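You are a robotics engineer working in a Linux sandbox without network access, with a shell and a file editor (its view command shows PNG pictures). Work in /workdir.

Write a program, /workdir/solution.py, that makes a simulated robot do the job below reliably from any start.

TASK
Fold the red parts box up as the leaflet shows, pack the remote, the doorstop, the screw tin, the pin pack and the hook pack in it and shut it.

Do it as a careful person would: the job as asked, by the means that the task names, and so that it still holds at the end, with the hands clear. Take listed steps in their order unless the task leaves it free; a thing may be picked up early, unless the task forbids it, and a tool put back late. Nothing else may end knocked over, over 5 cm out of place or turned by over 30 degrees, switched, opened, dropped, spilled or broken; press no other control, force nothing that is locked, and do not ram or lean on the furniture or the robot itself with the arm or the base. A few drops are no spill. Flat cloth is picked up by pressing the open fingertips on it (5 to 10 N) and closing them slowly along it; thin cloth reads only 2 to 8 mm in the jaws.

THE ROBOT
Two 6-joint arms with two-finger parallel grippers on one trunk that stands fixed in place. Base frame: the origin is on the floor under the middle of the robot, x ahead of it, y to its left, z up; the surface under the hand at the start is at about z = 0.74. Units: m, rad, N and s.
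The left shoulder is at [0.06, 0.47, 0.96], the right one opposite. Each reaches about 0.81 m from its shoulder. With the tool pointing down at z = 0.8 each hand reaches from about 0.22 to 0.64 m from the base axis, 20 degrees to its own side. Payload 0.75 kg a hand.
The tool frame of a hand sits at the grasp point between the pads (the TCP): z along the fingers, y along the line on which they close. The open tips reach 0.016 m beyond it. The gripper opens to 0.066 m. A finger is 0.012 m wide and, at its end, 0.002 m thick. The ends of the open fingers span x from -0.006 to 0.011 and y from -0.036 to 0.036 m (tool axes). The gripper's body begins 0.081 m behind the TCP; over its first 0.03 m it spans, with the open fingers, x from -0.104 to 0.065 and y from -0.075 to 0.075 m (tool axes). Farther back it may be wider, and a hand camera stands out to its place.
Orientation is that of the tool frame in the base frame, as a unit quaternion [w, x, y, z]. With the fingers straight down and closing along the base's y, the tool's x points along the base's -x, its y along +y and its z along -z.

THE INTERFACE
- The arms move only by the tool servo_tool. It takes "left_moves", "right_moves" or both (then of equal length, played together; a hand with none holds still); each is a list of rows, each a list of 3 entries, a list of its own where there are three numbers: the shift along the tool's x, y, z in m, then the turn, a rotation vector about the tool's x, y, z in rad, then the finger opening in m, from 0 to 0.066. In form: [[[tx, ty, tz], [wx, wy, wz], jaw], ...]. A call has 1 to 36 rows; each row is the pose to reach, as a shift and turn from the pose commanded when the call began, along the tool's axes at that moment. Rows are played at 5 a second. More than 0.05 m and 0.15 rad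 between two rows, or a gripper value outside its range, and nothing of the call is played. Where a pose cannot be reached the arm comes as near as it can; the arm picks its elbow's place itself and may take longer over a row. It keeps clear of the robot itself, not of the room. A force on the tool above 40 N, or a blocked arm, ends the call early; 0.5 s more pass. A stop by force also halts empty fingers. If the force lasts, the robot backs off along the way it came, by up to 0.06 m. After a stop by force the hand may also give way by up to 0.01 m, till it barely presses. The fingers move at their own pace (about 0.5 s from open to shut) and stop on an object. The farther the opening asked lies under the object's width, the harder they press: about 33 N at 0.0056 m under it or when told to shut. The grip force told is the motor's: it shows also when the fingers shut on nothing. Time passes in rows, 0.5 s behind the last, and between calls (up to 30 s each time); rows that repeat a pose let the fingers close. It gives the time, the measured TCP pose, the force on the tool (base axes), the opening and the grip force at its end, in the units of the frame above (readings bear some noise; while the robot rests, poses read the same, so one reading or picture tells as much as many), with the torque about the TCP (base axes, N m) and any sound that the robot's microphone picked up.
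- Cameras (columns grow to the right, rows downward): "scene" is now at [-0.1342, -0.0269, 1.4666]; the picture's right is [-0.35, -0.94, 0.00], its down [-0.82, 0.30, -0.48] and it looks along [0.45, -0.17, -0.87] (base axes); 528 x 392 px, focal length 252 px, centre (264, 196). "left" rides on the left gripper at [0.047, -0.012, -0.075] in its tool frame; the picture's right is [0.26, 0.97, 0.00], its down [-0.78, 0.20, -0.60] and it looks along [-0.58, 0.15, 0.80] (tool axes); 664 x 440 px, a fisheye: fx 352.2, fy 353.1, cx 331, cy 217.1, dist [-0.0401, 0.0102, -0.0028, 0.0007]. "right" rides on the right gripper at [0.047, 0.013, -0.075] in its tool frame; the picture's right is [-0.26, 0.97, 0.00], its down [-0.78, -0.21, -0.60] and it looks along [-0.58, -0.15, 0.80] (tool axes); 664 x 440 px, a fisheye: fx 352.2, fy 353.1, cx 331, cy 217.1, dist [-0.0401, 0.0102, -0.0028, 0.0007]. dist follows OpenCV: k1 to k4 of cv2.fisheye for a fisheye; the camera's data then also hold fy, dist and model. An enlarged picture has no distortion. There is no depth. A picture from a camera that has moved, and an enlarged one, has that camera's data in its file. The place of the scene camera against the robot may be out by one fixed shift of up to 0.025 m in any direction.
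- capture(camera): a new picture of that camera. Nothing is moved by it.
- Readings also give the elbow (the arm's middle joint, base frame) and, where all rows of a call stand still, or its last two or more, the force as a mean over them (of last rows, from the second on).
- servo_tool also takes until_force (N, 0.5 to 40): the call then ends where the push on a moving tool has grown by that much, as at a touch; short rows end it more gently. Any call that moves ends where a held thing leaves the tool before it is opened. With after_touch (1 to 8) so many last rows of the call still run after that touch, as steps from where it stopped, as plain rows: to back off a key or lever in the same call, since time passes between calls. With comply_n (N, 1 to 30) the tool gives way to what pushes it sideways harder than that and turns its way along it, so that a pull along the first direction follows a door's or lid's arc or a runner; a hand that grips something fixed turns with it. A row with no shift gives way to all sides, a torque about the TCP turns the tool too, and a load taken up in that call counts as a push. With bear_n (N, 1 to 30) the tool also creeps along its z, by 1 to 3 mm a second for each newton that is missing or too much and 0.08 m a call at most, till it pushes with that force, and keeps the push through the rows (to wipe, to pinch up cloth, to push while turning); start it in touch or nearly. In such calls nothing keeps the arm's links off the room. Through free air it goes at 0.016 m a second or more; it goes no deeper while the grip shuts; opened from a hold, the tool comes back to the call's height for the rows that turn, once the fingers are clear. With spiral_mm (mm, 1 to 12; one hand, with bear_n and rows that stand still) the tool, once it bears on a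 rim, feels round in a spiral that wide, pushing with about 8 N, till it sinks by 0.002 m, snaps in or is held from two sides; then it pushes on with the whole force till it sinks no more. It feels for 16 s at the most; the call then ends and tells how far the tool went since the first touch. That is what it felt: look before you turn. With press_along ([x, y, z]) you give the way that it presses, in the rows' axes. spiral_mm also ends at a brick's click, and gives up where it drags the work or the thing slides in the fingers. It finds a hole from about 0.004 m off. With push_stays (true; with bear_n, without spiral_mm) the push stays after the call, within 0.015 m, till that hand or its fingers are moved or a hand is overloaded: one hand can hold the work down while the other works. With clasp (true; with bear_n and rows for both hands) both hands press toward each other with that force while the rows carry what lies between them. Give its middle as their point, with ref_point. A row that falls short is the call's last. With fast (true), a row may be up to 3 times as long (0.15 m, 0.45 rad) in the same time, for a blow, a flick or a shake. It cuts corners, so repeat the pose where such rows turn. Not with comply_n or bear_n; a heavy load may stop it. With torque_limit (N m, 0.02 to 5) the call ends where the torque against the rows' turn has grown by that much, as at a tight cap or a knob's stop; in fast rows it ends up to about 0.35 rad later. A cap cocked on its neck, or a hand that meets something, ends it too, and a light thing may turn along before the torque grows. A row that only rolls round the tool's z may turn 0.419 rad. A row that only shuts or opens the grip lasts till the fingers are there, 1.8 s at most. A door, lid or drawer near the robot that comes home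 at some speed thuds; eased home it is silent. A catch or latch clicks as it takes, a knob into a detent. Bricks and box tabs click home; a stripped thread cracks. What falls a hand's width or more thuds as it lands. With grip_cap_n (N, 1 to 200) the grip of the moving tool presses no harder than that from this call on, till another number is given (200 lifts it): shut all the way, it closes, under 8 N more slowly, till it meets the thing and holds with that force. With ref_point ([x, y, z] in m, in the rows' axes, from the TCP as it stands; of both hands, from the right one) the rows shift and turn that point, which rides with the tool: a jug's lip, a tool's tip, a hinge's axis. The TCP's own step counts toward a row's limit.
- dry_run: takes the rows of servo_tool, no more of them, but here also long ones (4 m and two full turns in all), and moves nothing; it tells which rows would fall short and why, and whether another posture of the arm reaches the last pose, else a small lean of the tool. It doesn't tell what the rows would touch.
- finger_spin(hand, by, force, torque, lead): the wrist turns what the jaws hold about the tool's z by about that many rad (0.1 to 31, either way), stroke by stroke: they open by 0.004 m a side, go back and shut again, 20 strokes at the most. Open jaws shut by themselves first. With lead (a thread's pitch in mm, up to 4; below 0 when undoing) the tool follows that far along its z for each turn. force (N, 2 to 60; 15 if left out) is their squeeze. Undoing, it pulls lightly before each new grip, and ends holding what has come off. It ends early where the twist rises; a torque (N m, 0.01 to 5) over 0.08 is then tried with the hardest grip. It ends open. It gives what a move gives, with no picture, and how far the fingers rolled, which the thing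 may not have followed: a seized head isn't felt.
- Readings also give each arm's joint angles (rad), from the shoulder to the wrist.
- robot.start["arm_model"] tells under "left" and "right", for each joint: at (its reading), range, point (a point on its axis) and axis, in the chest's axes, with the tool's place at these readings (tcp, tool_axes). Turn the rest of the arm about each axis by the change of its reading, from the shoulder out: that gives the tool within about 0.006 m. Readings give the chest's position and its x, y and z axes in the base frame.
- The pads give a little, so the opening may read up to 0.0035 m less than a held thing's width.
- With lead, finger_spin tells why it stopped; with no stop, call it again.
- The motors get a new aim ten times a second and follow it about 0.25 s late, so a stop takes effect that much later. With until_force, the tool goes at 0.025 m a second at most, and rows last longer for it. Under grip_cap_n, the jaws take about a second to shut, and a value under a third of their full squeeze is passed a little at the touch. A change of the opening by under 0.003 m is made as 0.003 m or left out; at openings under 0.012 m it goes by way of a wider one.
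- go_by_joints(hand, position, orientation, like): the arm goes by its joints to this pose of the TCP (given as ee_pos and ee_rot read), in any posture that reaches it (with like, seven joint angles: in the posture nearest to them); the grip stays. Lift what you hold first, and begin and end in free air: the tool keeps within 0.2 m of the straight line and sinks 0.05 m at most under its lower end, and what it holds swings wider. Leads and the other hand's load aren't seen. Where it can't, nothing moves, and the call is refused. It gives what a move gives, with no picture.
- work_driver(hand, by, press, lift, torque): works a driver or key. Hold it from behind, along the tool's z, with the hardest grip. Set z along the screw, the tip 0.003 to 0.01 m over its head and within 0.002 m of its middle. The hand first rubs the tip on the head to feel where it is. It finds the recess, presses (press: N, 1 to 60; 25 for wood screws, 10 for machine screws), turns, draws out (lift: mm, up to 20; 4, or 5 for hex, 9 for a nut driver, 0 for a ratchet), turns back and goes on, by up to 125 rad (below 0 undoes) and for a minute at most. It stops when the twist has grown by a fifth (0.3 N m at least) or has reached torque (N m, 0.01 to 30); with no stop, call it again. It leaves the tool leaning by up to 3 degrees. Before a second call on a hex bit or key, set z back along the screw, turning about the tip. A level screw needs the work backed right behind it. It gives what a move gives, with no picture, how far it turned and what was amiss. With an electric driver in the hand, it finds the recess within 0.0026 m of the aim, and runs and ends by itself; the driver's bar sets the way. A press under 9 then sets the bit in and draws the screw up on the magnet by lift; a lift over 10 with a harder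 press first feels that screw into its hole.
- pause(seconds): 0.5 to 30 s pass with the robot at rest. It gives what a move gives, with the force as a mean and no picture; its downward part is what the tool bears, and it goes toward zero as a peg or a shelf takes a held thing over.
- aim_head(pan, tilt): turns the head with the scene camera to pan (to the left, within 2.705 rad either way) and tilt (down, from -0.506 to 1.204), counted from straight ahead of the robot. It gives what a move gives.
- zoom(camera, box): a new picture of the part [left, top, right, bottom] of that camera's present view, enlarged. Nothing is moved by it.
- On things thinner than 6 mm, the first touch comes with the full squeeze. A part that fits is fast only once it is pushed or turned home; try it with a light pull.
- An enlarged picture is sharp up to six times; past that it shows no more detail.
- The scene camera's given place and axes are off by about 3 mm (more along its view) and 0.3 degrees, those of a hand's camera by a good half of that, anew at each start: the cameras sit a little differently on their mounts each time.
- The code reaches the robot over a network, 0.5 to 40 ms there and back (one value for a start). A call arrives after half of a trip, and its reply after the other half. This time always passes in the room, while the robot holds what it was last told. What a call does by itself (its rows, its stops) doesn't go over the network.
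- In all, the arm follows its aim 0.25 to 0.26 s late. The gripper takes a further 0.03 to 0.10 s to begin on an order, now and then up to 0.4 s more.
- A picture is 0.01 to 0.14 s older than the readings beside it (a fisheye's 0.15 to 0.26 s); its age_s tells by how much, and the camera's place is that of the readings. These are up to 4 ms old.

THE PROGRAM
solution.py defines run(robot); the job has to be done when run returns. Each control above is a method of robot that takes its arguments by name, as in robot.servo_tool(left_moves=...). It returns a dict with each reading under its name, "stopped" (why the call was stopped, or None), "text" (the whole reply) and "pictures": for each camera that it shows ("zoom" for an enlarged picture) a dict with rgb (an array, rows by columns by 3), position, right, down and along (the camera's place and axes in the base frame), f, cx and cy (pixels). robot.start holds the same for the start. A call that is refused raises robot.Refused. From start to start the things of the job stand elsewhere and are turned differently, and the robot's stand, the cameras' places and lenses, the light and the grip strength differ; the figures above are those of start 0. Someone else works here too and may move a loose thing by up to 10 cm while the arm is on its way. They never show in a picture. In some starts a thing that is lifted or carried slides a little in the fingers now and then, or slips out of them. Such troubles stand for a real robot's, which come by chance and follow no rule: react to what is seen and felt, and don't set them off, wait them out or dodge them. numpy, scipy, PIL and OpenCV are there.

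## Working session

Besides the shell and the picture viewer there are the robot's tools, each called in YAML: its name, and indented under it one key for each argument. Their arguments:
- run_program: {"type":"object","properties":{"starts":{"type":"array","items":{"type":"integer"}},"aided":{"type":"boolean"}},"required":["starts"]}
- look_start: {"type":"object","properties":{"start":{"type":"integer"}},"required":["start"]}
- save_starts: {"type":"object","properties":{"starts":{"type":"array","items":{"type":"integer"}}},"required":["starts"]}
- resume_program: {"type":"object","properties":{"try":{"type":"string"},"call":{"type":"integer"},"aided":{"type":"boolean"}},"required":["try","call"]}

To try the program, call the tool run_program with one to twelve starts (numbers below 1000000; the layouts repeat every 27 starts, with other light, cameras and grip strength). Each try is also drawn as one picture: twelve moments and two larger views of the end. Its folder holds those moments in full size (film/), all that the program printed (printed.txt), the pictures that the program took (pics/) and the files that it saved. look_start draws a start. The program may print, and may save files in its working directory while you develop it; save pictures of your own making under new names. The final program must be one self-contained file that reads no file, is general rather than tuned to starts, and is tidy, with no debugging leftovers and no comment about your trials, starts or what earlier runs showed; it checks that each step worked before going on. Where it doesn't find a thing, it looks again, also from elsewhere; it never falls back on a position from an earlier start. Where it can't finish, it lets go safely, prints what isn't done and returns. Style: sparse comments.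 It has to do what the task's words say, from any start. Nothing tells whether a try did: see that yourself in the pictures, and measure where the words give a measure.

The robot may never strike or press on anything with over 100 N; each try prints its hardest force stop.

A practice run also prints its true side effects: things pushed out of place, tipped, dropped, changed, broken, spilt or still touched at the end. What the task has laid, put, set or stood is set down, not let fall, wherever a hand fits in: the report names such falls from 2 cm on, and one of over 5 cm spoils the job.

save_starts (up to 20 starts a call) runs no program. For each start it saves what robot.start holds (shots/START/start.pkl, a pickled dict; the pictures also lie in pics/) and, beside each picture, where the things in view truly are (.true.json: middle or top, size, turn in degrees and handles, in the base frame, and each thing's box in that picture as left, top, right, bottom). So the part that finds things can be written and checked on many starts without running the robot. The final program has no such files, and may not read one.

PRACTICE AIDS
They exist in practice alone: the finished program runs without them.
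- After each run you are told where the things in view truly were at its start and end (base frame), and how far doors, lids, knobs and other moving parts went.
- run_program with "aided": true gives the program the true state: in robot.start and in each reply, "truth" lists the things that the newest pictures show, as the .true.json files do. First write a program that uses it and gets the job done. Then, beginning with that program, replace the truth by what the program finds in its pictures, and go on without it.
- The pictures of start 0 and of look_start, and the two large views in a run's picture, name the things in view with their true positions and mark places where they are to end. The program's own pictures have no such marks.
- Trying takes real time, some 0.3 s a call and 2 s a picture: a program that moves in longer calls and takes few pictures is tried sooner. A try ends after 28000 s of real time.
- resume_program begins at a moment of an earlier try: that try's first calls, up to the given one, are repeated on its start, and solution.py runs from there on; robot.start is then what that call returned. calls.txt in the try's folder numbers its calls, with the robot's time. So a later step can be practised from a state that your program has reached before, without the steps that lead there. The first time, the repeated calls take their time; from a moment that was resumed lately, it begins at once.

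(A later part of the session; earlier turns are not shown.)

```bash
cd /workdir && cat src/44_items.py src/60_front.py src/70_lid.py
```

```text
# Length, width and height; a thing's frame lies under its middle, with x along its length.
SIZES = {'remote': (0.14, 0.04, 0.019), 'doorstop': (0.09, 0.036, 0.022), 'screw tin': (0.05, 0.05, 0.021),
         'pin pack': (0.06, 0.04, 0.02), 'hook pack': (0.066, 0.042, 0.021)}
BLOCKS = ('remote', 'pin pack', 'hook pack')
HUES = {'doorstop': (13, 35), 'pin pack': (37, 68), 'hook pack': (85, 170)}
ROUNDING = {'remote': 0.003, 'hook pack': 0.002}
CLEAR_ENOUGH = {'remote': 0.75, 'doorstop': 0.62, 'screw tin': 0.8, 'pin pack': 0.5, 'hook pack': 0.58}
SHELF = np.array([[x, y, TABLE] for x in (0.22, 0.78) for y in (-0.18, 0.42)])


def ring(radius, z, n=24):
    a = np.linspace(0, 2 * np.pi, n, endpoint=False)
    return np.c_[radius * np.cos(a), radius * np.sin(a), np.full(n, z)]


def corners_of(name):
    """The corners of what shows in a thing's own colour."""
    length, width, height = SIZES[name]
    if name == 'screw tin':
        return ring(width / 2 - 0.0005, height)
    profile = [(-0.5, 0), (-0.5, 1), (0.5, 1), (0.5, 0)]
    if name == 'doorstop':
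        profile[1:2] = [(-0.5, 0.1), (0.3, 1)]
    V = np.array([[x * length, y * width, z * height] for x, z in profile for y in (-0.5, 0.5)])
    inward = np.sign([0, 0, height / 2] - V) * ROUNDING.get(name, 0)
    return np.concatenate([V + inward * (1 - keep) for keep in np.eye(3)])


def balanced(view):
    """The picture with the table as plain white, and its hue and saturation."""
    rgb = cv2.GaussianBlur(view.rgb.astype(np.float32), (0, 0), 0.7) + 3
    grey = (np.ptp(rgb, axis=2) < 0.33 * rgb.max(2))
    grey &= rgb.sum(2) >= 0.7 * np.percentile(rgb.sum(2)[grey], 85)
    rgb /= np.median(rgb[grey], axis=0)
    return rgb, *np.moveaxis(cv2.cvtColor(rgb, cv2.COLOR_RGB2HSV), 2, 0)[:2]


def likeness(view, name):
    """A picture that rises by one or more where the thing's colour begins."""
    rgb, hue, saturation = balanced(view)
    if name in HUES:
        return np.clip((saturation - 0.1) / 0.12, 0, 1) * (hue > HUES[name][0]) * (hue < HUES[name][1])
    if name == 'remote':
        return np.clip(-np.log(rgb.max(2)) / 0.4, 0, None) * np.clip((0.55 - saturation) / 0.15, 0, 1)
    return np.clip(np.log(rgb.min(2)) / 0.1 + 1, -4, None)


def silhouette(V, eye, n=48):
    """Points round the corners V as the eye sees them, and the level ways out from them."""
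    flat = (V - eye)[:, :2] / (eye[2] - V[:, 2:])
    hull = cv2.convexHull(flat.astype(np.float32), returnPoints=False)[:, 0]
    a, b = hull, np.roll(hull, -1)
    side = flat[b] - flat[a]
    ends = np.cumsum(norm(side, axis=1))
    s = (np.arange(n) + 0.5) * ends[-1] / n
    k = np.searchsorted(ends, s)
    length = norm(side[k], axis=1, keepdims=True)
    return V[b[k]] + (V[a[k]] - V[b[k]]) * (ends[k] - s)[:, None] / length, np.cross(np.c_[side[k] / length, s * 0], EZ)


def match_thing(view, image, name, places, yaws, depths):
    """For each place: how well the thing's outline shows there, and at which yaw. Red card may tint its sides."""
    scores, middle, V = [], places.mean(0), corners_of(name)
    shapes = [V, V[V[:, 2] > 0.01]] if name in BLOCKS and middle[2] > TABLE + CARD / 2 else [V]
    for V, yaw in itertools.product(shapes, yaws):
        X, out = silhouette(apply(pose(middle, rotvec([0, 0, yaw])), V), view.M[:3, 3])
        X = X + (places - middle)[:, None]
        steps = [sample(image, view.project(X - d * out)) - sample(image, view.project(X + d * out)) for d in depths]
        scores.append(np.clip(steps, -0.3, 1).mean((0, 2)))
    return np.max(scores, 0), np.asarray(yaws)[np.argmax(scores, 0) % len(yaws)]


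def yaw_steps(name):
    return np.radians(np.arange(0, {'screw tin': 1, 'doorstop': 360}.get(name, 180), 10))


def square(middle, span, step):
    return middle + np.mgrid[-span:span + 1e-6:step, -span:span + 1e-6:step, :1].reshape(3, -1).T


def fit_thing(view, name, M, span, yaws):
    """The thing's pose within span of M, and the share of its outline that shows."""
    image, p = likeness(view, name), M[:3, 3]
    for span, step, depths, twist in ((span, 0.003, [0.004], 5), (0.004, 0.001, [0.001, 0.002, 0.003], 1.5),
                                      (0.001, 0.0005, [0.001, 0.002, 0.003], 0)):
        places = square(p, span, step)
        scores, found = match_thing(view, image, name, places, yaws, depths)
        p, yaw = places[scores.argmax()], found[scores.argmax()]
        yaws = yaw + np.radians(twist / 2) * np.arange(-2, 3)[:1 if name == 'screw tin' else 5]
    return pose(p, rotvec([0, 0, yaw])), match_thing(view, image, name, p[None], [yaw], [0.003])[0][0]


def thing_guesses(view, name, region):
    """The likeliest poses of a thing within a level rectangle."""
    image = likeness(view, name)
    places = table_grid(0.004, region[0, 2], *np.c_[region.min(0), region.max(0)][:2]).reshape(-1, 3)
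    around = [view.project(places + step + EZ * SIZES[name][2] * 0.8) for step in ring(0.015, 0, 8)]
    places = places[(sample(image, np.array(around)) > 0.7).mean(0) > 0.2]
    if not len(places):
        return
    scores, yaws = match_thing(view, image, name, places, yaw_steps(name), [0.004])
    for _ in range(3):
        k = scores.argmax()
        if scores[k] > 0.35:
            yield pose(places[k], rotvec([0, 0, yaws[k]]))
        scores[norm(places - places[k], axis=1) < 0.04] = 0


def on_card(box, p):
    return panel_at(apply(inv(box.B), p)[:2]) in [NAMES.index(name) for name in ('floor', 'back', 'lid')]


def is_packed(box, name, M):
    """Whether the thing lies in the box, clear of where the wings and the flap go."""
    X = apply(inv(box.B) @ M, corners_of(name))
    return abs(X[:, 0]).max() < 0.092 and -0.092 < X[:, 1].min() and X[:, 1].max() < 0.076


def find_thing(rig, box, name, views, last=None):
    """The pose of a thing, if a close look confirms it where it was last or where one of the views suggests."""
    def guesses():
        yield from [(views[0][0], last)] if last is not None else []
        for view, region in views:
            for M in sorted(thing_guesses(view, name, region), key=lambda M: -fit_thing(view, name, M, 0.003, [yaw_of(M)])[1]):
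                yield view, M

    best = (CLEAR_ENOUGH[name], None)
    for view, guess in guesses():
        M = pose([*guess[:2, 3], TABLE + CARD * on_card(box, guess[:3, 3])], guess[:3, :3])
        M, score = fit_thing(view if view.arm else rig.zoom(apply(M, corners_of(name)), 8), name, M, 0.009, yaw_steps(name))
        print('   look', name, round(score, 2), np.round(M[:3, 3], 3), round(np.degrees(yaw_of(M))))  # dbg
        if score > 0.87 or guess is last and score > 0.85 * CLEAR_ENOUGH[name] and is_packed(box, name, M):
            return M
        best = max(best, (score, M), key=lambda o: o[0])
    return best[1]


def find_by_hand(rig, box, names):
    """Look for things with the hands' cameras, from above."""
    found = {}
    for arm, x, y in ((rig.right, 0.33, -0.2), (rig.left, 0.3, 0.05), (rig.left, 0.46, 0.16), (rig.left, 0.3, 0.3),
                      (rig.right, 0.42, -0.1), (rig.right, 0.38, -0.42)):
        if len(found) < len(names):
            p = np.array([x, y, TABLE + 0.27])
            M = pose(p, leaning(arm, p, 80 * (x - 0.46)))
            rig.travel(arm, M, arm.posture([M])[0])
            rig.move(arm, [(M, OPEN)] * 4)
            view = rig.hand_view(arm)
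            region = view.on_plane(view.c, TABLE) + np.array([[-0.22, -0.22, 0], [0.22, 0.22, 0]])
            seen = {name: find_thing(rig, box, name, [(view, region)]) for name in names if name not in found}
            found |= {name: M for name, M in seen.items() if M is not None}
            park(rig, arm)
    return found


ROLLED = {'front': 90, 'top': 80, 'inner': 100, 'near front ear': 90, 'far front ear': 90}
SPRUNG = {'top': 36, 'inner': 80}


def straddle(C, y, z, gap, flip, lean=0, side=0):
    """The hand across the crease C, its inner fingertip at (y, z) in the crease's frame."""
    return stand(C, -y, lean, gap, z - tip_height(lean), flip, side)


def rolled(angle):
    """Where the inner fingertip is and how far the jaws are open when the inner wall points this way."""
    top = np.interp(angle, [233, 257, 270], [0, 45, 65])
    hinge = np.array([0, RIM - FRONT]) + (INNER - RIM) * np.array([-sind(top), cosd(top)])
    tip = hinge + 0.042 * np.array([cosd(angle), sind(angle)]) + CARD / 2 * np.array([sind(angle), -cosd(angle)])
    across, up = [CARD / 2, RIM - FRONT + (INNER - RIM) * (top < 20)] - tip
    return *tip, max(across - up * PAD_SLOPE, 0.008)


def roll_front(rig, box):
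    """The left hand keeps the raised front wall up while the right one regrips, rolls the inner wall in and pinches."""
    left, right = rig.arms
    C = box.crease('front')
    near, far = C @ pose([-0.075, 0, 0]), C @ pose([0.05, 0, 0])
    ways = [[straddle(near, -0.022, z, 0.042, flip, -42, -15) for z in (0.15, 0.075, 0.044)] for flip in (1, -1)]
    (above, over, down), q = easiest(left, [(way, way) for way in ways])
    away = pose(C[:3, :3] @ [-0.03, 0.08, 0.02]) @ above
    rig.travel(left, away, q)

    def hand_over():
        rig.move(left, [(pose(C[:3, :3] @ [0, 0.03, 0.03]) @ over, 0.04), over], grip_cap_n=200)
        rig.settle(left)
        rig.move(left, [down], step=0.005)
    flip = pry(rig, box, 'front', 87, along=0.05, hand_over=hand_over)
    y, z, gap = rolled(212)
    rig.move(right, [straddle(far, y - 0.002, height, WIDE, flip) for height in (0.072, 0.052)], step=0.01)
    rig.move(right, [(straddle(far, y - 0.002, 0.048, gap + 0.004, flip), gap + GAP),
                     (straddle(far, y, z, gap, flip), gap - GAP)], step=0.004)
    rig.move(left, [(left.goal, 0.05), left.goal @ pose([0, 0, -0.08]), away, pose([0, 0.1, 0.03]) @ away], step=0.02)
    way = [(straddle(far, y, z, gap, flip), gap - GAP) for y, z, gap in map(rolled, range(220, 271, 10))]
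    rig.move(right, [row for row in way for _ in range(3)] + [(way[-1][0], 0)] * 4, step=0.004)


def onto_rim(rig, arm, C, x, sides):
    """Bring shut fingertips over the rim of the rolled wall; returns the way there."""
    p = apply(C, [x, -0.006, 0.058])
    back = [0, 0.1, 0.08] if arm is rig.left else 0.03 * EZ
    ways = [[tips_at(p + step, C[:3, :3] @ turn(EX, -tilt) @ turn(EY, side) @ axes(-EZ, flip * EX))
             for step in (back, 0.025 * EZ, -0.04 * EZ, 0 * EZ)] for side in sides for tilt in range(2, 13, 2) for flip in (-1, 1)]
    away, above, _, down = way = next((way for way in ways if arm.posture(way)[1] > 0.05), ways[-1])
    rig.travel(arm, away, arm.posture(way)[0])
    rig.move(arm, [(above, 0.003)] + [lifted(down, 0.006)] * 3, grip_cap_n=200)
    rig.settle(arm)
    return away, above, down


def press_home(rig, box, B):
    """The right hand takes the box to B and holds the rolled wall loosely; the left one presses on its rim till both tabs click."""
    left, right = rig.arms
    way = slide_way(box, right.where(), B)
    rig.move(right, [lifted(M, 0.002) for M in way] + way[-1:], step=0.008, twist=0.04)
    M, before = right.where(), rig.clicks
    box.B, box.angle = B, {**box.angle, **ROLLED}
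    rig.move(right, [(M, 0, pushing(M, M[:3, 3], -8 * EZ))] * 2)
    M = lifted(M, TABLE + 0.025 + TIP - M[2, 3])
    locate(rig, box, held=ROLLED)
    C = box.crease('front')

    def press(arm, down, forces):
        for force in forces:
            if rig.clicks < before + 2:
                rig.move(arm, [(down, 0.003, pushing(down, apply(down, [0.003, 0, TIP]), -force * EZ))] * 5)
                show(rig, arm, f'{force}', C);print(tstr(rig.reply))  # dbg

    away, above, down = onto_rim(rig, left, C, -0.08, [-15])
    for most, both in ((27, False), (31, False), (27, True)):
        with contextlib.suppress(Stopped):
            press(left, down, [14])
            rig.move(right, [(right.goal, 0.014)] * 3 + [M] * 2 + [(M, 0.0098)] * 4)
            press(left, down, [20, 24, most])
            rig.move(right, [(M, 0.014)] * 3 + [(M, 0.02)] * 4)
            show(rig, right, 'open', C);print(tstr(rig.reply))  # dbg
            if both and rig.clicks < before + 2:
                rig.move(right, [lifted(M, 0.05)])
                press(right, onto_rim(rig, right, C, 0.07, [0])[2], [10, 17, 24, 28])
        if rig.clicks >= before + 2:
            break
    rig.move(left, [above, away], step=0.025)
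    park(rig, left)
    withdraw(rig, right, 0.03)
    return rig.clicks - before


def hold_box(rig, box):
    """The left hand takes the near wall and keeps the box down."""
    arm, M = rig.left, wall_grip(box, 'near', 0.035, 1, 0.022)
    p, across = apply(M, [0.003, 0, TIP]), box.B[:3, 0]
    for tilt in (15, 22, 29, 36, 43):
        grips = [tips_at(p, turn(across, -tilt) @ M[:3, :3] @ turn(EZ, spin)) for spin in (0, 180)]
        grip = min(grips, key=lambda G: G[:3, 0] @ box.B[:3, 1])
        q, ease = arm.posture([lifted(grip, 0.07), lifted(grip, -0.03)])
        if ease > 0.03:
            break
    arrive(rig, arm, box, lifted(grip, 0.07), q)
    rig.move(arm, [(lifted(grip, 0.035), 0.025), grip], grip_cap_n=200)
    rig.move(arm, [(grip, 0)] * 4 + [(grip, 0, pushing(grip, p, -15 * EZ))] * 2)


def on_panel(box, name, point, **angles):
    return apply(box.but(box.B, angles).frames()[name], point)


def raise_lid(rig, box):
    """While the left hand holds the box, carry the lid up by its far wing, which may turn between the pads."""
    hold_box(rig, box)
    arm, across, angles = rig.right, box.B[:3, 0], np.linspace(box.angle['back'], 90, 16)
    ways = [[tips_at(on_panel(box, 'far wing', [WING + 0.024, -0.24, CARD / 2], back=a),
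                     turn(across, -0.55 * a) @ axes(-EZ, flip * across)) for a in angles] for flip in (1, -1)]
    way, q = easiest(arm, [(way, [lifted(way[0], 0.08)] + way[::3]) for way in ways])
    rig.travel(arm, lifted(way[0], 0.08), q)
    rig.move(arm, [(lifted(way[0], 0.03), 0.03), way[0]], grip_cap_n=200)
    rig.move(arm, [(way[0], 0)] * 5, grip_cap_n=15)
    rig.move(arm, way, carrying=True)
    rig.pause(5)
    rig.move(arm, [M for M, a in zip(way, angles) if a > 35][::-1])
    withdraw(rig, arm, 0.03)
    withdraw(rig, rig.left, 0.025)
    clear_hands(rig)


def behind_lid(box, back, lid, depth=-0.003):
    """The open right fingertips on the lid's outside."""
    p = on_panel(box, 'lid', [0.01, -FLAP + np.interp(back + lid, [90, 150], [0.025, 0.05]), depth], back=back, lid=lid)
    return tips_at(p, turn(box.B[:3, 0], np.interp(back + lid, [90, 170], [50, 30])) @ axes(-EZ, box.B[:3, 0]))


def from_front(box, p, tilt=55):
    return tips_at(p, turn(box.B[:3, 0], -tilt) @ axes(-EZ, box.B[:3, 1]))


def lower_lid(rig, box, target):
    """The left fingertips stop the box from sliding while the right ones push the lid over; they stay on it."""
    left, right = rig.arms
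    back, lid, ahead = box.angle['back'], box.angle['lid'], box.B[:3, 1]
    stop = from_front(box, apply(box.B, [0, FRONT + 0.005, 0.036]))
    before = pose(0.04 * ahead) @ stop
    arrive(rig, left, box, lifted(before, 0.07), left.posture([before, stop])[0])
    rig.move(left, [(before, 0.003), stop], grip_cap_n=200)
    stages = [(a, lid) for a in np.linspace(back, 90, int((90 - back) / 9) + 1)]
    stages += [(90, a) for a in np.linspace(lid, target, int(abs(target - lid) / 7) + 2)[1:]]
    way, start = [behind_lid(box, *stage) for stage in stages], behind_lid(box, back, lid, -0.03)
    away = pose(-0.04 * ahead) @ start
    rig.travel(right, lifted(away, 0.07), right.posture([away] + way)[0])
    rig.move(right, [(away, 0.05), start], grip_cap_n=200)
    rig.move(right, way + way[-1:] * 10)
    show(rig, right, 'pushed', box.B);look(rig, box.B, (0, 0, .06), .16)  # dbg
    rig.move(left, [pose(0.06 * ahead) @ stop, pose(0.07 * ahead + 0.08 * EZ) @ stop])


def tuck_flap(rig, box, bend):
    """One left finger keeps the lid down while the other bends the flap in, against the right hand, and leads it into the box."""
    left, right = rig.arms
    lid, flap = 68, box.angle['flap']
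    lower_lid(rig, box, lid + 2)
    box.angle['back'] = 90
    locate(rig, box, {'lid': (lid - 6, lid + 6), 'flap': (flap - 4, flap + 12)}, ['back'])
    save(rig, 'held', box=box.__dict__)  # dbg
    along, ahead, flap = box.B[:3, 0], box.B[:3, 1], box.angle['flap']
    backing = apply(box.B, [0, -FRONT - CARD / 2, 0.04])
    R = turn(along, 35) @ axes(-EZ, along)
    behind = pose(backing - R @ [0.009 if R[2, 0] > 0 else -0.001, 0, TIP], R)

    def on_flap(lid, flap, force=0., off=0.):
        p = on_panel(box, 'flap', [0, -FLAP - 0.026, -0.001 - off], back=90, lid=lid, flap=flap)
        gap = np.interp(flap, [65, 90], [0.04, 0.031])
        M = from_front(box, p, np.interp(flap, [65, 105], [28, 42])) @ pose([0, -gap / 2, 0])
        return M, gap - GAP, pushing(M, p, force * unit(backing + 0.012 * EZ - p))

    def bear(start, end):
        stages = [*np.linspace(start, end, 4)[1:], end]
        rig.move_both([on_flap(*stage) for stage in stages],
                      [(behind, 0.05, pushing(behind, backing, stage[2] * ahead)) for stage in stages])
        return (left.where() - left.goal - right.where() + right.goal)[:3, 3] @ ahead

    rig.move(left, [on_flap(lid, flap, 0, 0.025), on_flap(lid, flap, 0, 0.008)])
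    rig.settle(left)
    rig.move(left, [on_flap(lid, flap)] * 2, step=0.004)
    rig.move(right, [lifted(right.goal, 0.025), pose(0.06 * EZ - 0.03 * ahead) @ behind, pose(-0.025 * ahead) @ behind])
    rig.move(right, [behind] * 2, step=0.006)
    more, stage = 0, (lid, flap, 0)
    for lid, angle in [(lid, a) for a in np.linspace(flap, bend, 5)[1:]] + [(a, bend) for a in (lid, 72, 76, 79)]:
        last, stage = stage, (lid, angle, np.clip(0.09 * (angle - flap) + more, 0, 12))
        too_wide = bear(last, stage)
        more += 300 * (too_wide - 0.001)
        print('   tuck', np.round(stage, 1), round(too_wide * 1000, 1), np.round((left.where() - left.goal)[:3, 3] * 1000, 1), end='');look(rig, box.B, (0, 0, .06), .12)  # dbg
    bear(stage, (lid, 92, 0))
    box.angle.update(back=90, lid=lid + 1, flap=max(flap, 0.58 * bend))
    show(rig, left, 'eased', box.B);look(rig, box.B, (0, 0, .06), .12)  # dbg
    rig.move(right, [pose(-0.02 * ahead) @ behind, pose(0.06 * EZ - 0.02 * ahead) @ behind, behind_lid(box, 90, lid, -0.025)])
    rig.move(right, [behind_lid(box, 90, lid + 2)] * 2, step=0.005)
    show(rig, right, 'on lid', box.B);look(rig, box.B, (0, 0, .06), .12)  # dbg
    rig.move(left, [left.goal @ pose([0, 0, -0.05]), pose(0.05 * ahead + 0.1 * EZ) @ left.goal])


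def press_lid(rig, box):
    """Press the lid home, step by step as long as it gives way."""
    arm, back, lid = rig.right, box.angle['back'], box.angle['lid']
    if norm(arm.goal[:3, 3] - behind_lid(box, back, lid)[:3, 3]) > 0.03:
        above = behind_lid(box, back, lid, -0.06)
        arrive(rig, arm, box, above, arm.posture([above, behind_lid(box, 90, 90)])[0])
        rig.move(arm, [(behind_lid(box, back, lid, -0.01), 0.05)], grip_cap_n=200)
    for t in np.linspace(0, 1, 5)[1:]:
        M = behind_lid(box, back + t * (90 - back), lid + t * (90 - lid))
        rig.move(arm, [(M, 0.05, pushing(M, M[:3, 3], -3 * EZ))] * 2, step=0.005)
        show(rig, arm, 'press', box.B);look(rig, box.B, (0, 0, .06), .12)  # dbg
        if (arm.where() - M)[2, 3] > 0.009:
            break
    rig.pause(3)
    rig.move(arm, [lifted(arm.goal, 0.02), lifted(arm.goal, 0.08)], step=0.01)
    clear_hands(rig)
    rig.pause(5)
```

```bash
cd /workdir && cat src/65_pack.py; cat build.py ends.py rep.py
```

```text
SLOTS = {'remote': (0.056, -0.004), 'doorstop': (0, 0.022), 'screw tin': (0, -0.053), 'pin pack': (-0.055, 0.034),
         'hook pack': (-0.055, -0.04)}
CELL, MAP_CORNER = 0.004, np.array([0.1, -0.7])
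MAP = table_grid(CELL, x=(MAP_CORNER[0], 0.9), y=(MAP_CORNER[1], 0.6))
EASY, HARD = 5, 12
PINCH = np.array([0.004, 0, TIP - 0.004])


def cells(X):
    i = np.clip(np.round((X[..., :2] - MAP_CORNER) / CELL).astype(int), 0, np.array(MAP.shape[:2]) - 1)
    return i[..., 0], i[..., 1]


def disc(radius):
    n = int(round(radius / CELL))
    return (np.hypot(*np.mgrid[-n:n + 1, -n:n + 1]) < n + 0.3).astype(np.uint8)


def solid(name, z=1):
    """Points that fill a thing's footprint, at its top or bottom."""
    length, width, height = SIZES[name]
    X = np.mgrid[-length / 2:length / 2:36j, -width / 2:width / 2:16j, :1].reshape(3, -1).T + EZ * height * z
    return X[norm(X[:, :2], axis=1) < width / 2 + 0.001] if name == 'screw tin' else X


def heights_of(X):
    heights = np.zeros(MAP.shape[:2], np.float32)
    np.maximum.at(heights, cells(X), X[:, 2] - TABLE)
    return heights


def strangers(view, box, things):
    """How high everything else on the table may stand, from what hides the table in the picture."""
    rgb, _, saturation = balanced(view)
    light, frames = rgb.max(2), box.frames()
    other = ((saturation > 0.13) | (light < 0.55) | (abs(light / cv2.GaussianBlur(light, (0, 0), 2.5) - 1) > 0.05)).astype(np.uint8)
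    ours = [apply(M, np.r_[solid(name), solid(name, 0)]) for name, M in things.items()]
    ours += [apply(frames[name], np.insert(PANELS[name][3], 2, 0, axis=1)) for name in NAMES]
    for X in ours:
        uv = view.project(np.concatenate([X + step for step in ring(0.012, 0, 8)]))
        cv2.fillConvexPoly(other, cv2.convexHull(uv.astype(np.int32)), 0)
    other = cv2.morphologyEx(other, cv2.MORPH_CLOSE, cv2.getStructuringElement(cv2.MORPH_ELLIPSE, (17, 17)))
    levels = []
    for z in np.arange(0, 0.2, 0.01):
        uv = (view.project(MAP + EZ * z) - 0.5).astype(np.float32)
        levels.append(cv2.remap(other, uv[..., 0], uv[..., 1], cv2.INTER_NEAREST))
    tall = 0.01 * np.cumprod([cv2.erode(level, disc(0.016)) for level in levels], axis=0).sum(0).astype(np.float32)
    low = cv2.morphologyEx(levels[0] & levels[1], cv2.MORPH_OPEN, disc(0.008))
    return np.max([cv2.dilate(tall, disc(0.02)), 0.03 * low, 0.05 * (MAP[..., 0] < BODY_FRONT + 0.01)], axis=0)


def hand_points(jaw):
    fingers = [[0.004 + x * (0.005 + 0.33 * min(back, 0.05)), side * (jaw / 2 + 0.001 + y * (0.002 + 0.3 * back)), TIP - back]
               for back in np.arange(0, 0.1, 0.006) for x in (-1, 0, 1) for y in (0, 1) for side in (-1, 1)]
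    parts = [np.mgrid[-0.04:0.04:7j, -0.08:0.08:13j, -0.11:-0.08:2j], np.mgrid[-0.11:0.07:15j, -0.03:0.03:5j, -0.12:-0.075:3j],
             np.mgrid[-0.05:0.05:5j, -0.05:0.05:5j, -0.24:-0.12:5j]]
    return np.concatenate([fingers] + [part.reshape(3, -1).T for part in parts])


class Clutter:
    """Heights on the table of what must not be touched and of the things that may be nudged, and the grasps that missed."""

    def __init__(self, others, box, things, but, misses):
        self.misses, frames = misses, box.frames()
        card = np.concatenate([apply(frames[name], RIM_AT[RIM_PANEL == k]) for k, name in enumerate(NAMES)])
        card = heights_of(card[card[:, 2] > TABLE + 0.01])
        self.firm = np.maximum(others, cv2.morphologyEx(card, cv2.MORPH_CLOSE, disc(CELL)))
        rest = [apply(M, solid(name)) for name, M in things.items() if name != but]
        self.loose = heights_of(np.concatenate(rest + [np.zeros((0, 3))]))
        self.shunned = np.max([cv2.dilate(others, disc(0.008)), cv2.dilate(card, disc(0.024)), cv2.dilate(self.loose, disc(0.012))], axis=0)

    def hits(self, X):
        i, z = cells(X), X[..., 2] - TABLE
        return 4 * (self.firm[i] > np.maximum(z, 0)).sum() + (self.loose[i] > np.maximum(z, 0)).sum() + 4 * (z < -0.002).sum()


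def within_reach(arm, M):
    """A quick test by the wrist's distance from the shoulder."""
    upper, fore, hand = (norm(b - a) for a, b in zip(arm.points[[1, 2, 4]], [*arm.points[[2, 4]], arm.home[:3, 3]]))
    return norm(M[:3, 3] - hand * M[:3, 2] - arm.points[1]) < upper + fore


def grasps(arm, name, T, clutter, tilts, slopes=(0,), skews=(0,)):
    """(cost, pose, opening) of the ways to take the thing at T, cheapest first."""
    width, found = SIZES[name][1], []
    middle = apply(T, [0.012 * (name == 'doorstop'), 0, 0])
    spins, skews = (range(0, 360, 15), (0,)) if name == 'screw tin' else ((0, 180), skews)
    for spin, tilt, slope, twist in itertools.product(spins, tilts, slopes, skews):
        R = T[:3, :3] @ turn(EZ, spin + twist) @ turn(EX, slope) @ turn(EY, -tilt) @ DOWN
        height = 0.008 + 0.002 * abs(sind(tilt)) + width / 2 * abs(sind(slope)) - 0.002 * (slope != 0)
        M = pose(middle + EZ * height - R @ PINCH, R)
        if within_reach(arm, M):
            least = width / cosd(twist) + 0.01 * abs(sind(twist)) + SIZES[name][2] * abs(sind(slope))
            cost, jaw = min((0.3 * clutter.hits(apply(M, hand_points(jaw))) + 0.01 / max(jaw - least, 0.001), jaw)
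                            for jaw in np.minimum(least + np.array([0.024, 0.016, 0.01]), OPEN))
            cost += 2.5 * sum(norm(M - miss) < 0.05 for miss in clutter.misses)
            found.append((cost + (tilt / 30) ** 2 + (slope / 9) ** 2 + (twist / 15) ** 2, M, jaw))
    return sorted(found, key=lambda grasp: grasp[0])


def hover_over(M):
    return lifted(M @ pose([0, 0, -0.03]), 0.025)


def carry_way(name, T, G, goal, clutter):
    """The hand's lowest clear way from the grasp G on the thing at T to where the thing lies at goal."""
    end = goal @ inv(T) @ G
    X = np.r_[hand_points(SIZES[name][1]), apply(inv(G) @ T, solid(name, 0))]
    X = np.concatenate([apply(M, X) for M in [G] + between(G, end, 0.01, 0.1)])
    height = min((TABLE + clutter.shunned[cells(X)] - X[:, 2]).max(), 0.14) + 0.015
    return [G, lifted(G, height), lifted(end, height), end]


def feasible(arm, way):
    q, ease = arm.posture([lifted(hover_over(way[0]), 0.09), hover_over(way[0])] + way + [lifted(way[-1], 0.09)])
    return q if ease > 0.03 else None


def into_box(arm, box, name, T, clutter):
    """A plan for one hand to carry the thing to its place in the box."""
    slot, width = box.B @ pose([*SLOTS[name], CARD]), SIZES[name][1]
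    if clutter.loose[cells(apply(slot @ pose(R=turn(EZ, 90)), 0.7 * solid(name)))].any():
        return None
    for cost, G, jaw in grasps(arm, name, T, clutter, (0, 10, 18, -10))[:16]:
        for spin in sorted((90, -90), key=lambda spin: -G[:3, 1] @ slot[:3, :3] @ turn(EZ, spin) @ EY):
            twist = yaw_of(G @ pose(R=DOWN)) - yaw_of(T) if name == 'screw tin' else 0
            goal = slot @ pose(R=turn(EZ, spin - np.degrees(twist)))
            end = apply(goal @ inv(T) @ G, hand_points(width))
            if cost < 4 and not (clutter.firm[cells(end)] > np.maximum(end[:, 2] - TABLE, 0.01) + 0.006).any():
                way = carry_way(name, T, G, goal, clutter)
                q = feasible(arm, way)
                if q is not None:
                    return arm, q, jaw, way, goal


def to_relay(arm, other, name, T, clutter, limit):
    """A plan for one hand to set the thing down where the other one reaches it."""
    options = [g for g in grasps(arm, name, T, clutter, (0, 10, 18, 26, 32, 38, -10), (0, 8, 15, -8, -15), (0, 12, 24, -12, -24))
               if g[0] < limit]
    spots = sorted(square(np.array([0.35, 0.01, TABLE]), 0.1, 0.02), key=lambda p: norm(p[:2] - [0.33, 0]))
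    room = np.r_[solid(name, 0)[::5] * [1, 1.9, 1], solid(name, 0)[::5] * [1 + 0.03 / SIZES[name][0], 1, 1]]
    for _, G, jaw in [g for g in options if feasible(arm, [g[1]]) is not None][:4]:
        swing = np.arctan2(*(spots[0] - arm.points[0])[1::-1]) - np.arctan2(*(T[:3, 3] - arm.points[0])[1::-1])
        for p, more in itertools.product(spots, (0, 25, -25, 50, -50, 90, -90)):
            goal = pose(p, turn(EZ, np.degrees(swing) + more) @ T[:3, :3])
            end = goal @ inv(T) @ G
            if (p[0] > 0.29 and norm((p - other.points[0])[:2]) < 0.575 and within_reach(arm, end)
                    and not clutter.hits(np.r_[apply(goal, room), apply(end, hand_points(jaw))])):
                way = carry_way(name, T, G, goal, clutter)
                q = feasible(arm, way)
                if q is not None:
                    return arm, q, jaw, way, goal


def to_drag(arm, name, T, clutter):
    """A way for the fingertips to press on a thing's top and draw it nearer, or off the robot's body."""
    p = apply(T, [0.036 * (name == 'doorstop'), 0, SIZES[name][2]])
    way, tilts, spins = unit((arm.points[0] - p) * [1, 1, 0]), (15, 25, 35, 42), (0, 180)
    if T[0, 3] < 0.29:
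        way, tilts, spins = EX, (0, -12), range(0, 360, 30)
    bottom = apply(T, 1.1 * solid(name, 0)[::5])
    for swerve, tilt, spin in itertools.product((0, 25, -25, 50, -50), tilts, spins):
        G, pull = tips_at(p, leaning(arm, p, tilt, spin)), 0.07 * turn(EZ, swerve) @ way
        X = np.r_[apply(G, hand_points(0.016)), bottom[bottom[:, 0] > BODY_FRONT + 0.01]]
        if within_reach(arm, G) and not any(clutter.hits(X + t * pull) for t in np.linspace(0.2, 1, 5)):
            q = feasible(arm, [G, pose(pull) @ G])
            if q is not None:
                return arm, q, G, pull


def drag(rig, arm, q, G, pull):
    rig.travel(arm, lifted(hover_over(G), 0.09), q)
    rig.move(arm, [(hover_over(G), 0.016), lifted(G, 0.008)], grip_cap_n=200)
    rig.settle(arm, 0.002, 2)
    way = [G, G, pose(pull) @ G]
    rig.move(arm, [(M, 0.016, pushing(M, M[:3, 3], 2 * unit(pull) * (k > 1) - 6 * EZ)) for k, M in enumerate(way)], step=0.007)
    show(rig, arm, 'dragged')  # dbg
    lift_off(rig, arm)


def hand_sees(rig, arm, name, T):
    """How far from T the hand's camera sees the thing, and how clearly."""
    seen, score = fit_thing(rig.hand_view(arm), name, T, 0.015, yaw_of(T) + np.radians([-6, -3, 0, 3, 6]))
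    print('   hand sees', name, round(score, 2), np.round((seen - T)[:3, 3] * 1000, 1), np.degrees(wrap(yaw_of(seen) - yaw_of(T))).round(1), 'z', np.round(arm.goal[:3, 2], 2))  # dbg
    return (seen - T)[:3, 3], score


def fetch(rig, name, T, plan, trust):
    """Take the thing at T and set it down as planned. Tells whether it is set down, missed or lost."""
    arm, q, jaw, (G, up, over, end), _ = plan
    hover, outcome = hover_over(G), 'missed'
    rig.travel(arm, lifted(hover, 0.09), q)
    rig.move(arm, [(hover, OPEN), hover, hover], grip_cap_n=200)
    off, score = hand_sees(rig, arm, name, T)
    try:
        if score > 0.55:
            G, up = pose(off) @ G, pose(off) @ up
        elif not trust:
            raise Stopped('the thing is not there')
        rig.move(arm, [(lifted(G, 0.025), jaw)] * 2)
        rig.settle(arm, 0.0015, 2)
        off_now, score_now = hand_sees(rig, arm, name, T)
        if not trust and (score_now < 0.55 * score or norm(off_now - off) > 0.008):
            raise Stopped('the thing has moved')
        rig.move(arm, [G, G], step=0.008)
        rig.settle(arm, 0.002, 1)
        show(rig, arm, 'down')  # dbg
        if (arm.where() - G)[2, 3] > 0.009:
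            raise Stopped('a finger stands on something')
        rig.move(arm, [(G, 0)] * 8, grip_cap_n=9)
        show(rig, arm, 'grip')  # dbg
        if not 0.012 < arm.width < jaw - 0.003:
            raise Stopped('nothing is held')
        outcome, end = 'lost', lifted(end, (arm.where() - G)[2, 3])
        rig.move(arm, [up], step=0.008, carrying=True)
        rig.move(arm, [over, lifted(end, 0.028)], carrying=True)
        rig.settle(arm, 0.0015, 2)
        rig.move(arm, [lifted(end, -0.001)] * 3, step=0.007, carrying=True)
        show(rig, arm, 'set');truth_of(rig, name)  # dbg
        if arm.width < 0.012 or (arm.where() - end)[2, 3] > 0.012:
            raise Stopped('the thing is not down')
        outcome = 'set down'
    except Stopped as why:
        print('   stopped:', why)  # dbg
        if outcome == 'lost' and arm.width > 0.012 and arm.squeeze > 2:
            with contextlib.suppress(Stopped):
                rig.move(arm, [lifted(arm.goal, (up - arm.goal)[2, 3]), up, G, G], step=0.01, carrying=True)
    with contextlib.suppress(Stopped):
        rig.move(arm, [(arm.goal, min(max(arm.width, SIZES[name][1]) + 0.009, OPEN))] * 6)
    rig.move(arm, [arm.goal, lifted(arm.goal, 0.03)], step=0.01)
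    rig.move(arm, [lifted(arm.goal, 0.06)], step=0.025)
    return outcome


def covers(box, name, M, other):
    """Whether the thing at M lies on the other one's place in the box."""
    X = apply(inv(box.B @ pose([*SLOTS[other], 0], turn(EZ, 90))) @ M, solid(name))
    return (abs(X[:, :2]) < np.array(SIZES[other][:2]) / 2 - 0.002).all(1).any()


def look_at_things(rig, box, known):
    """The poses of the things that are to be seen, and the heights of everything else."""
    clear_hands(rig)
    locate(rig, box)
    shelf, inside = rig.zoom(SHELF), apply(box.B, [[x, y, CARD] for x in (-0.16, 0.16) for y in (-0.3, 0.12)])
    views = [(rig.zoom(inside), inside), (shelf, SHELF)]
    things = {name: find_thing(rig, box, name, views, known.get(name)) for name in SIZES}
    things = {name: M for name, M in things.items() if M is not None}
    if all(is_packed(box, name, M) for name, M in things.items()):
        things |= find_by_hand(rig, box, [name for name in SIZES if name not in things])
    return things, strangers(shelf, box, things)


def pack_things(rig, box):
    things, missed, lost, drags, misses = {}, {}, set(), [], []

    def work_on(name, limit, others):
        T, clutter = things[name], Clutter(others, box, things, name, misses)
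        if limit > EASY and name != 'remote' and drags.count(name) < 2 and not on_card(box, T[:3, 3]):
            way = to_drag(rig.right, name, T, clutter) or to_drag(rig.left, name, T, clutter)
            if way:
                print('PLAN drag', name, way[0].name)  # dbg
                drags.append(name)
                drag(rig, *way)
                return True
        plan = (into_box(rig.right, box, name, T, clutter) or to_relay(rig.left, rig.right, name, T, clutter, limit)
                or to_relay(rig.right, rig.right, name, T, clutter, limit))
        if plan:
            print('PLAN', name, plan[0].name)  # dbg
            outcome = fetch(rig, name, T, plan, name in missed and norm(missed[name] - T[:3, 3]) < 0.004)
            lost.discard(name)
            if outcome == 'set down':
                things[name] = plan[-1]
            elif outcome == 'lost':
                lost.add(name)
            else:
                missed[name] = T[:3, 3]
                misses.append(plan[3][0])
        return bool(plan)

    for _ in range(30):
        with contextlib.suppress(Stopped):
            keep_at(rig, box, HOME, 0.03 if things else 0.015)
            things, others = look_at_things(rig, box, things)
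            outside = [name for name, M in things.items() if not is_packed(box, name, M)]
            blocks = {other: name for name, M in things.items() for other in outside if other != name and covers(box, name, M, other)}
            due = [*blocks.values(), *(name for name in outside if name not in blocks)]
            queue = [(name, EASY) for name in [*lost & set(things), *due]] + [(name, HARD) for name in due]
            if not any(work_on(name, limit, others) for name, limit in queue):
                break
    left_out = [name for name in SIZES if name not in things or not is_packed(box, name, things[name])]
    if left_out:
        raise Failed('not packed: ' + ', '.join(left_out))
import glob,re,sys
src=''.join(open(f).read() for f in sorted(glob.glob('/workdir/src/*.py')))
out=[l for l in src.split('\n') if not l.rstrip().endswith('# dbg')]
s='\n'.join(out)
s=re.sub(r'except (\w+) as why:\n(?=(\s+)(?!.*why)(?:.*\n)(?:\2(?!.*why).*\n)*(?!\2))',r'except \1:\n',s)
open(sys.argv[1] if sys.argv[1:] else '/workdir/solution.py','w').write(s)
# per try: the packed box before shutting, and the last enlarged picture
import sys,glob,cv2,numpy as np
cols=[]
for d in sorted(p for a in sys.argv[1:] for p in glob.glob(f'/workdir/runs/{a}*')):
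    num=lambda f:int(f.split('/')[-1].split('_')[0])
    zs=sorted(glob.glob(d+'/pics/*_zoom.png'),key=num);hs=sorted(glob.glob(d+'/pics/*_right.png'),key=num)
    hs=[h for h in hs if num(h)<num(zs[-1])];after=[z for z in zs if num(z)>num(hs[-1])]
    ims=[cv2.resize(cv2.imread(f),(352,261),interpolation=cv2.INTER_AREA) for f in (after[0],zs[-1])]
    cv2.putText(ims[0],d.split('/')[-1],(4,18),0,.6,(0,255,255),2);cols.append(np.vstack(ims))
cv2.imwrite('/tmp/m.png',np.hstack(cols))
def rep(path,*pairs):
    s=open(path).read()
    for a,b in zip(pairs[::2],pairs[1::2]):
        assert s.count(a)==1,(path,a,s.count(a))
        s=s.replace(a,b)
    open(path,'w').write(s)
```

```bash
cd /workdir && for d in runs/077_start37 runs/079_start30 runs/079_start32 runs/079_start35 runs/081_start38; do echo "== $d"; grep -B3 -A2 'out of reach' $d/printed.txt | cut -c1-170; done; echo; grep -v '^\s*$' runs/081_start44/printed.txt | grep -E 'STEP|stopped|locate' | cut -c1-150 | head -50
```

```text
== runs/077_start37
   locate 0.94 [ 0.383 -0.274] 2.7  | T [0.386, -0.273, 0.742] 3/0 far=81 fbe=89 ffe=86 front=46 inner=92 near=84 nbe=89 nfe=89 top=1
touch                  anchor [ -0.9 -24.6   1.8] rot [ 0.1  0.2 -0.2] Fz 27.8 w 0.0656 0.0 | [0.386, -0.273, 0.741] 3/0 far=81 fbe=89 ffe=86 front=46 inner=92 near=84 nf
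want 87/36/0.0521      anchor [ -0.6 -25.    2. ] rot [-0.6 -0.1 -0.1] Fz 24.7 w 0.0507 0.0 | [0.386, -0.273, 0.741] 3/0 far=81 fbe=89 ffe=90 front=90 inner=92 near=84 nf
NOTE 412 left hand out of reach, approached as far as the arm can: row 7 (row 7: the arm would meet the robot's body; short by 0.007 m and 0.0 rad) ['stops so far']
   locate 0.88 [ 0.4   -0.157] 0.2 near=86 nbe=89 far=88 fbe=89 | T [0.402, -0.155, 0.742] 1/0 far=88 fbe=89 ffe=90 front=90 inner=121 near=88 nfe=90 top=59
14       t=768 l tip [-82.2  -3.3  58.8] off [-2.2 -0.3  0.9] rot [-0.2  0.7  0.4] F [-3.   6.3 20.8] w 0.0024 0.1
== runs/079_start30
   locate 0.95 [ 0.384 -0.287] 2.3  | T [0.385, -0.282, 0.742] 3/0 far=79 fbe=89 ffe=86 front=41 inner=91 near=82 nbe=89 nfe=89 top=2
touch                  anchor [ -1.1 -21.9   1.5] rot [-0.1  0.3  0. ] Fz 27.4 w 0.0657 0.1 | [0.385, -0.282, 0.741] 3/0 far=79 fbe=89 ffe=86 front=41 inner=91 near=82 nf
want 87/32/0.0461      anchor [ -0.8 -22.8   2.1] rot [-0.4 -0.   0.3] Fz 19.9 w 0.0447 0.0 | [0.385, -0.282, 0.741] 3/0 far=79 fbe=89 ffe=96 front=91 inner=90 near=82 nf
NOTE 335 left hand out of reach, approached as far as the arm can: row 5 (row 5: the arm would meet the robot's body; short by 0.005 m and 0.0 rad) []
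   locate 0.9 [ 0.399 -0.158] -0.4 near=87 nbe=89 far=87 fbe=89 | T [0.4, -0.153, 0.742] 0/0 far=88 fbe=89 ffe=90 front=90 inner=121 near=88 nfe=90 top=58
14       t=625 l tip [-81.3  -1.5  59.1] off [-1.3  1.5  1.3] rot [-0.  -0.  -0.3] F [ 1.6 -8.1 23.8] w 0.003 0.0
== runs/079_start32
[0.405, -0.156, 0.742] 1/0 far=89 fbe=89 ffe=90 front=90 inner=100 near=89 nbe=89 nfe=90 top=81
open     t=787 r tip [53.8 -0.3 23.1] off [ 1.4  2.3 -0.4] rot [ 0.3 -0.1  0.3] F [5.6 5.4 0.5] w 0.0198 0.0
[0.405, -0.156, 0.742] 1/0 far=89 fbe=89 ffe=90 front=90 inner=100 near=89 nbe=89 nfe=90 top=81
NOTE 443 left hand out of reach, approached as far as the arm can: row 5 (row 5: the arm would meet the other arm; short by 0.024 m and 0.017 rad) []
   locate 0.94 [ 0.396 -0.146] 1.3 front=86 top=79 inner=100 near=87 nfe=89 nbe=89 far=89 ffe=90 fbe=89 | T [0.404, -0.151, 0.742] 1/0 far=89 fbe=89 ffe=90 front=90 inner
CHECKPOINT lock_front call 447
== runs/079_start35
   locate 0.95 [ 0.385 -0.26 ] -0.3  | T [0.387, -0.255, 0.742] 0/0 far=80 fbe=89 ffe=86 front=45 inner=91 near=81 nbe=89 nfe=89
touch                  anchor [  0.2 -25.8   2.2] rot [-0.5  0.1 -0. ] Fz 28.1 w 0.0659 0.1 | [0.387, -0.255, 0.741] 0/0 far=80 fbe=89 ffe=86 front=45 inner=91 near=81 nf
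want 87/32/0.0485      anchor [  0.3 -26.5   2.9] rot [-0.4 -0.4  0.3] Fz 11.3 w 0.0482 0.0 | [0.387, -0.255, 0.741] 0/0 far=80 fbe=89 ffe=94 front=91 inner=91 near=81 nf
NOTE 381 left hand out of reach, approached as far as the arm can: row 6 (row 6: the arm would meet the robot's body; short by 0.007 m and 0.0 rad) []
   locate 0.89 [ 0.398 -0.155] -0.5 near=86 nbe=90 far=88 fbe=89 | T [0.399, -0.151, 0.741] 0/0 far=88 fbe=89 ffe=90 front=90 inner=121 near=88 nfe=90 top=58
14       t=713 l tip [-81.5  -2.4  59.3] off [-1.5  0.6  1.4] rot [-0.1  0.4  0.2] F [ 1.4 -6.7 19.4] w 0.0025 0.0
== runs/081_start38
   locate 0.95 [ 0.381 -0.266] 1.2  | T [0.375, -0.26, 0.742] 2/0 far=81 fbe=89 ffe=86 front=45 inner=91 near=82 nbe=89 nfe=89 top=3
touch                  anchor [  0.4 -26.4   2.2] rot [-0.   0.4 -0.4] Fz 25.9 w 0.0656 0.1 | [0.375, -0.26, 0.741] 2/0 far=81 fbe=89 ffe=86 front=45 inner=91 near=82 nfe
want 87/32/0.0489      anchor [  0.2 -26.9   2.6] rot [-0.5 -0.   0.4] Fz 18.7 w 0.0483 0.0 | [0.375, -0.26, 0.741] 2/0 far=81 fbe=89 ffe=96 front=91 inner=91 near=82 nfe
NOTE 356 left hand out of reach, approached as far as the arm can: row 5 (row 5: the arm would meet the robot's body; short by 0.006 m and 0.0 rad) []
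   locate 0.89 [ 0.4   -0.156] -0.2 near=87 nbe=89 far=87 fbe=89 | T [0.393, -0.151, 0.741] 1/0 far=88 fbe=89 ffe=90 front=90 inner=121 near=88 nfe=90 top=58
14       t=669 l tip [-83.1  -2.4  59.9] off [-3.1  0.6  2. ] rot [-0.   0.5 -0.3] F [ 1.3 -5.5 23. ] w 0.0024 0.1
--
   locate 0.97 [ 0.384 -0.257] -0.1  | T [0.378, -0.252, 0.742] 1/0 far=82 fbe=89 ffe=85 front=52 inner=78 near=82 nbe=89 nfe=86 top=35
touch                  anchor [ -0.8 -33.5   2.4] rot [-0.3  0.2 -0. ] Fz 24.3 w 0.066 0.1 | [0.378, -0.252, 0.741] 1/0 far=82 fbe=89 ffe=85 front=52 inner=78 near=82 nfe
want 87/36/0.0550      anchor [ -0.8 -34.    2.6] rot [-0.4 -0.1  0.1] Fz 27.4 w 0.0547 0.1 | [0.378, -0.252, 0.741] 1/0 far=82 fbe=89 ffe=94 front=91 inner=74 near=83 nf
NOTE 423 left hand out of reach, approached as far as the arm can: row 6 (row 6: the arm would meet the robot's body; short by 0.004 m and 0.0 rad) []
   locate 0.89 [ 0.396 -0.159] -0.4 near=87 nbe=89 far=87 fbe=89 | T [0.388, -0.153, 0.743] 1/0 far=88 fbe=89 ffe=90 front=90 inner=119 near=88 nfe=90 top=60
14       t=796 l tip [-79.7  -1.6  59.6] off [0.3 1.4 1.7] rot [ 0.3 -0.1 -0.1] F [ 2.4 -5.4 23.3] w 0.0027 0.1

STEP the far is not up 0 t=63
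   locate 0.99 [ 0.364 -0.253] -24.3  | T [0.366, -0.251, 0.741] -24/0 
   pry stopped: the edge slipped
   locate 0.99 [ 0.363 -0.253] -24.7 far=3 | T [0.365, -0.25, 0.742] -24/0 
STEP the far is not up 1 t=86
   locate 0.99 [ 0.363 -0.253] -24.7  | T [0.365, -0.25, 0.742] -24/0 far=4
   pry stopped: the edge sticks
   locate 0.99 [ 0.35  -0.249] -24.9 far=28 | T [0.352, -0.247, 0.742] -25/0 
STEP the far is not up 2 t=126
   locate 0.99 [ 0.35  -0.249] -24.9  | T [0.352, -0.247, 0.742] -25/0 far=29
   locate 0.99 [ 0.348 -0.247] -24.7 far=60 | T [0.35, -0.245, 0.742] -24/0 
STEP the far is not up 3 t=155
STEP the box is not in place 0 t=155
   locate 0.99 [ 0.348 -0.247] -24.7  | T [0.35, -0.245, 0.742] -24/0 far=61
   locate 0.99 [ 0.393 -0.253] -0.5 far=60 | T [0.395, -0.25, 0.742] 0/0 
   locate 0.99 [ 0.393 -0.253] -0.5  | T [0.395, -0.25, 0.742] 0/0 far=61
STOP 129 servo_tool stopped in row 18 (right hand): the held thing left the tool; the commanded pose is now the measured one
   locate 0.99 [ 0.387 -0.253] -0.5 far=80 | T [0.389, -0.25, 0.742] 0/0 
STEP the near is not up 0 t=196
STEP the box is not in place 0 t=196
   locate 1.0 [ 0.387 -0.253] -0.5  | T [0.389, -0.25, 0.742] 0/0 far=80 fbe=-1 ffe=-1
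   locate 0.99 [ 0.421 -0.254] -0.1 far=80 | T [0.423, -0.251, 0.742] 0/0 
   locate 0.99 [ 0.421 -0.254] -0.1  | T [0.423, -0.251, 0.742] 0/0 far=81
   pry stopped: the edge slipped
   locate 0.99 [ 0.431 -0.253] -0.8 near=11 far=79 | T [0.434, -0.251, 0.742] 0/0 
STEP the near is not up 1 t=235
   locate 0.98 [ 0.431 -0.253] -0.8  | T [0.434, -0.251, 0.742] 0/0 far=80 near=12
   pry stopped: the edge sticks
   locate 0.99 [ 0.44  -0.252] -0.8 near=40 far=79 | T [0.442, -0.249, 0.742] 0/0 
STEP the near is not up 2 t=274
STEP the box is not in place 0 t=274
   locate 0.99 [ 0.44  -0.252] -0.8  | T [0.442, -0.249, 0.742] 0/0 far=80 fbe=-1 ffe=-1 near=40
   locate 0.99 [ 0.419 -0.254] -0.6 near=40 far=80 | T [0.421, -0.252, 0.742] 0/0 
   locate 0.97 [ 0.419 -0.254] -0.6  | T [0.421, -0.252, 0.742] 0/0 far=81 near=40
   locate 0.97 [ 0.428 -0.254] -1.0 near=64 far=80 | T [0.43, -0.251, 0.742] -1/0 
STEP the near is not up 3 t=310
   locate 0.68 [ 0.433 -0.254] -2.1  | T [0.43, -0.251, 0.742] -1/0 far=80 ffe=-1 near=61
   locate 0.69 [ 0.433 -0.254] -2.0  | T [0.43, -0.251, 0.742] -1/0 far=80 ffe=-1 near=61
   locate 0.28 [ 0.372 -0.267] 12.1  | T [0.43, -0.251, 0.742] -1/0 far=80 ffe=-1 near=61
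   locate 0.26 [ 0.564 -0.301] -35.7  | T [0.43, -0.251, 0.742] -1/0 far=80 ffe=-1 near=61
   stopped: the box is not to be seen
   locate 0.98 [ 0.427 -0.254] -1.0 near=64 far=80 | T [0.43, -0.251, 0.742] -1/0 
STEP the near is not up 4 t=317
   locate 0.68 [ 0.433 -0.254] -2.1  | T [0.43, -0.251, 0.742] -1/0 far=80 ffe=-1 near=61
   locate 0.7 [ 0.433 -0.254] -2.1  | T [0.43, -0.251, 0.742] -1/0 far=80 ffe=-1 near=61
   stopped: the box has moved
   locate 0.98 [ 0.428 -0.254] -1.0 near=63 far=80 | T [0.43, -0.251, 0.742] -1/0 
STEP the near is not up 5 t=322
   locate 0.68 [ 0.433 -0.254] -2.1  | T [0.43, -0.251, 0.742] -1/0 far=80 ffe=-1 near=61
   locate 0.72 [ 0.433 -0.254] -2.0  | T [0.43, -0.251, 0.742] -1/0 far=80 ffe=-1 near=61
```

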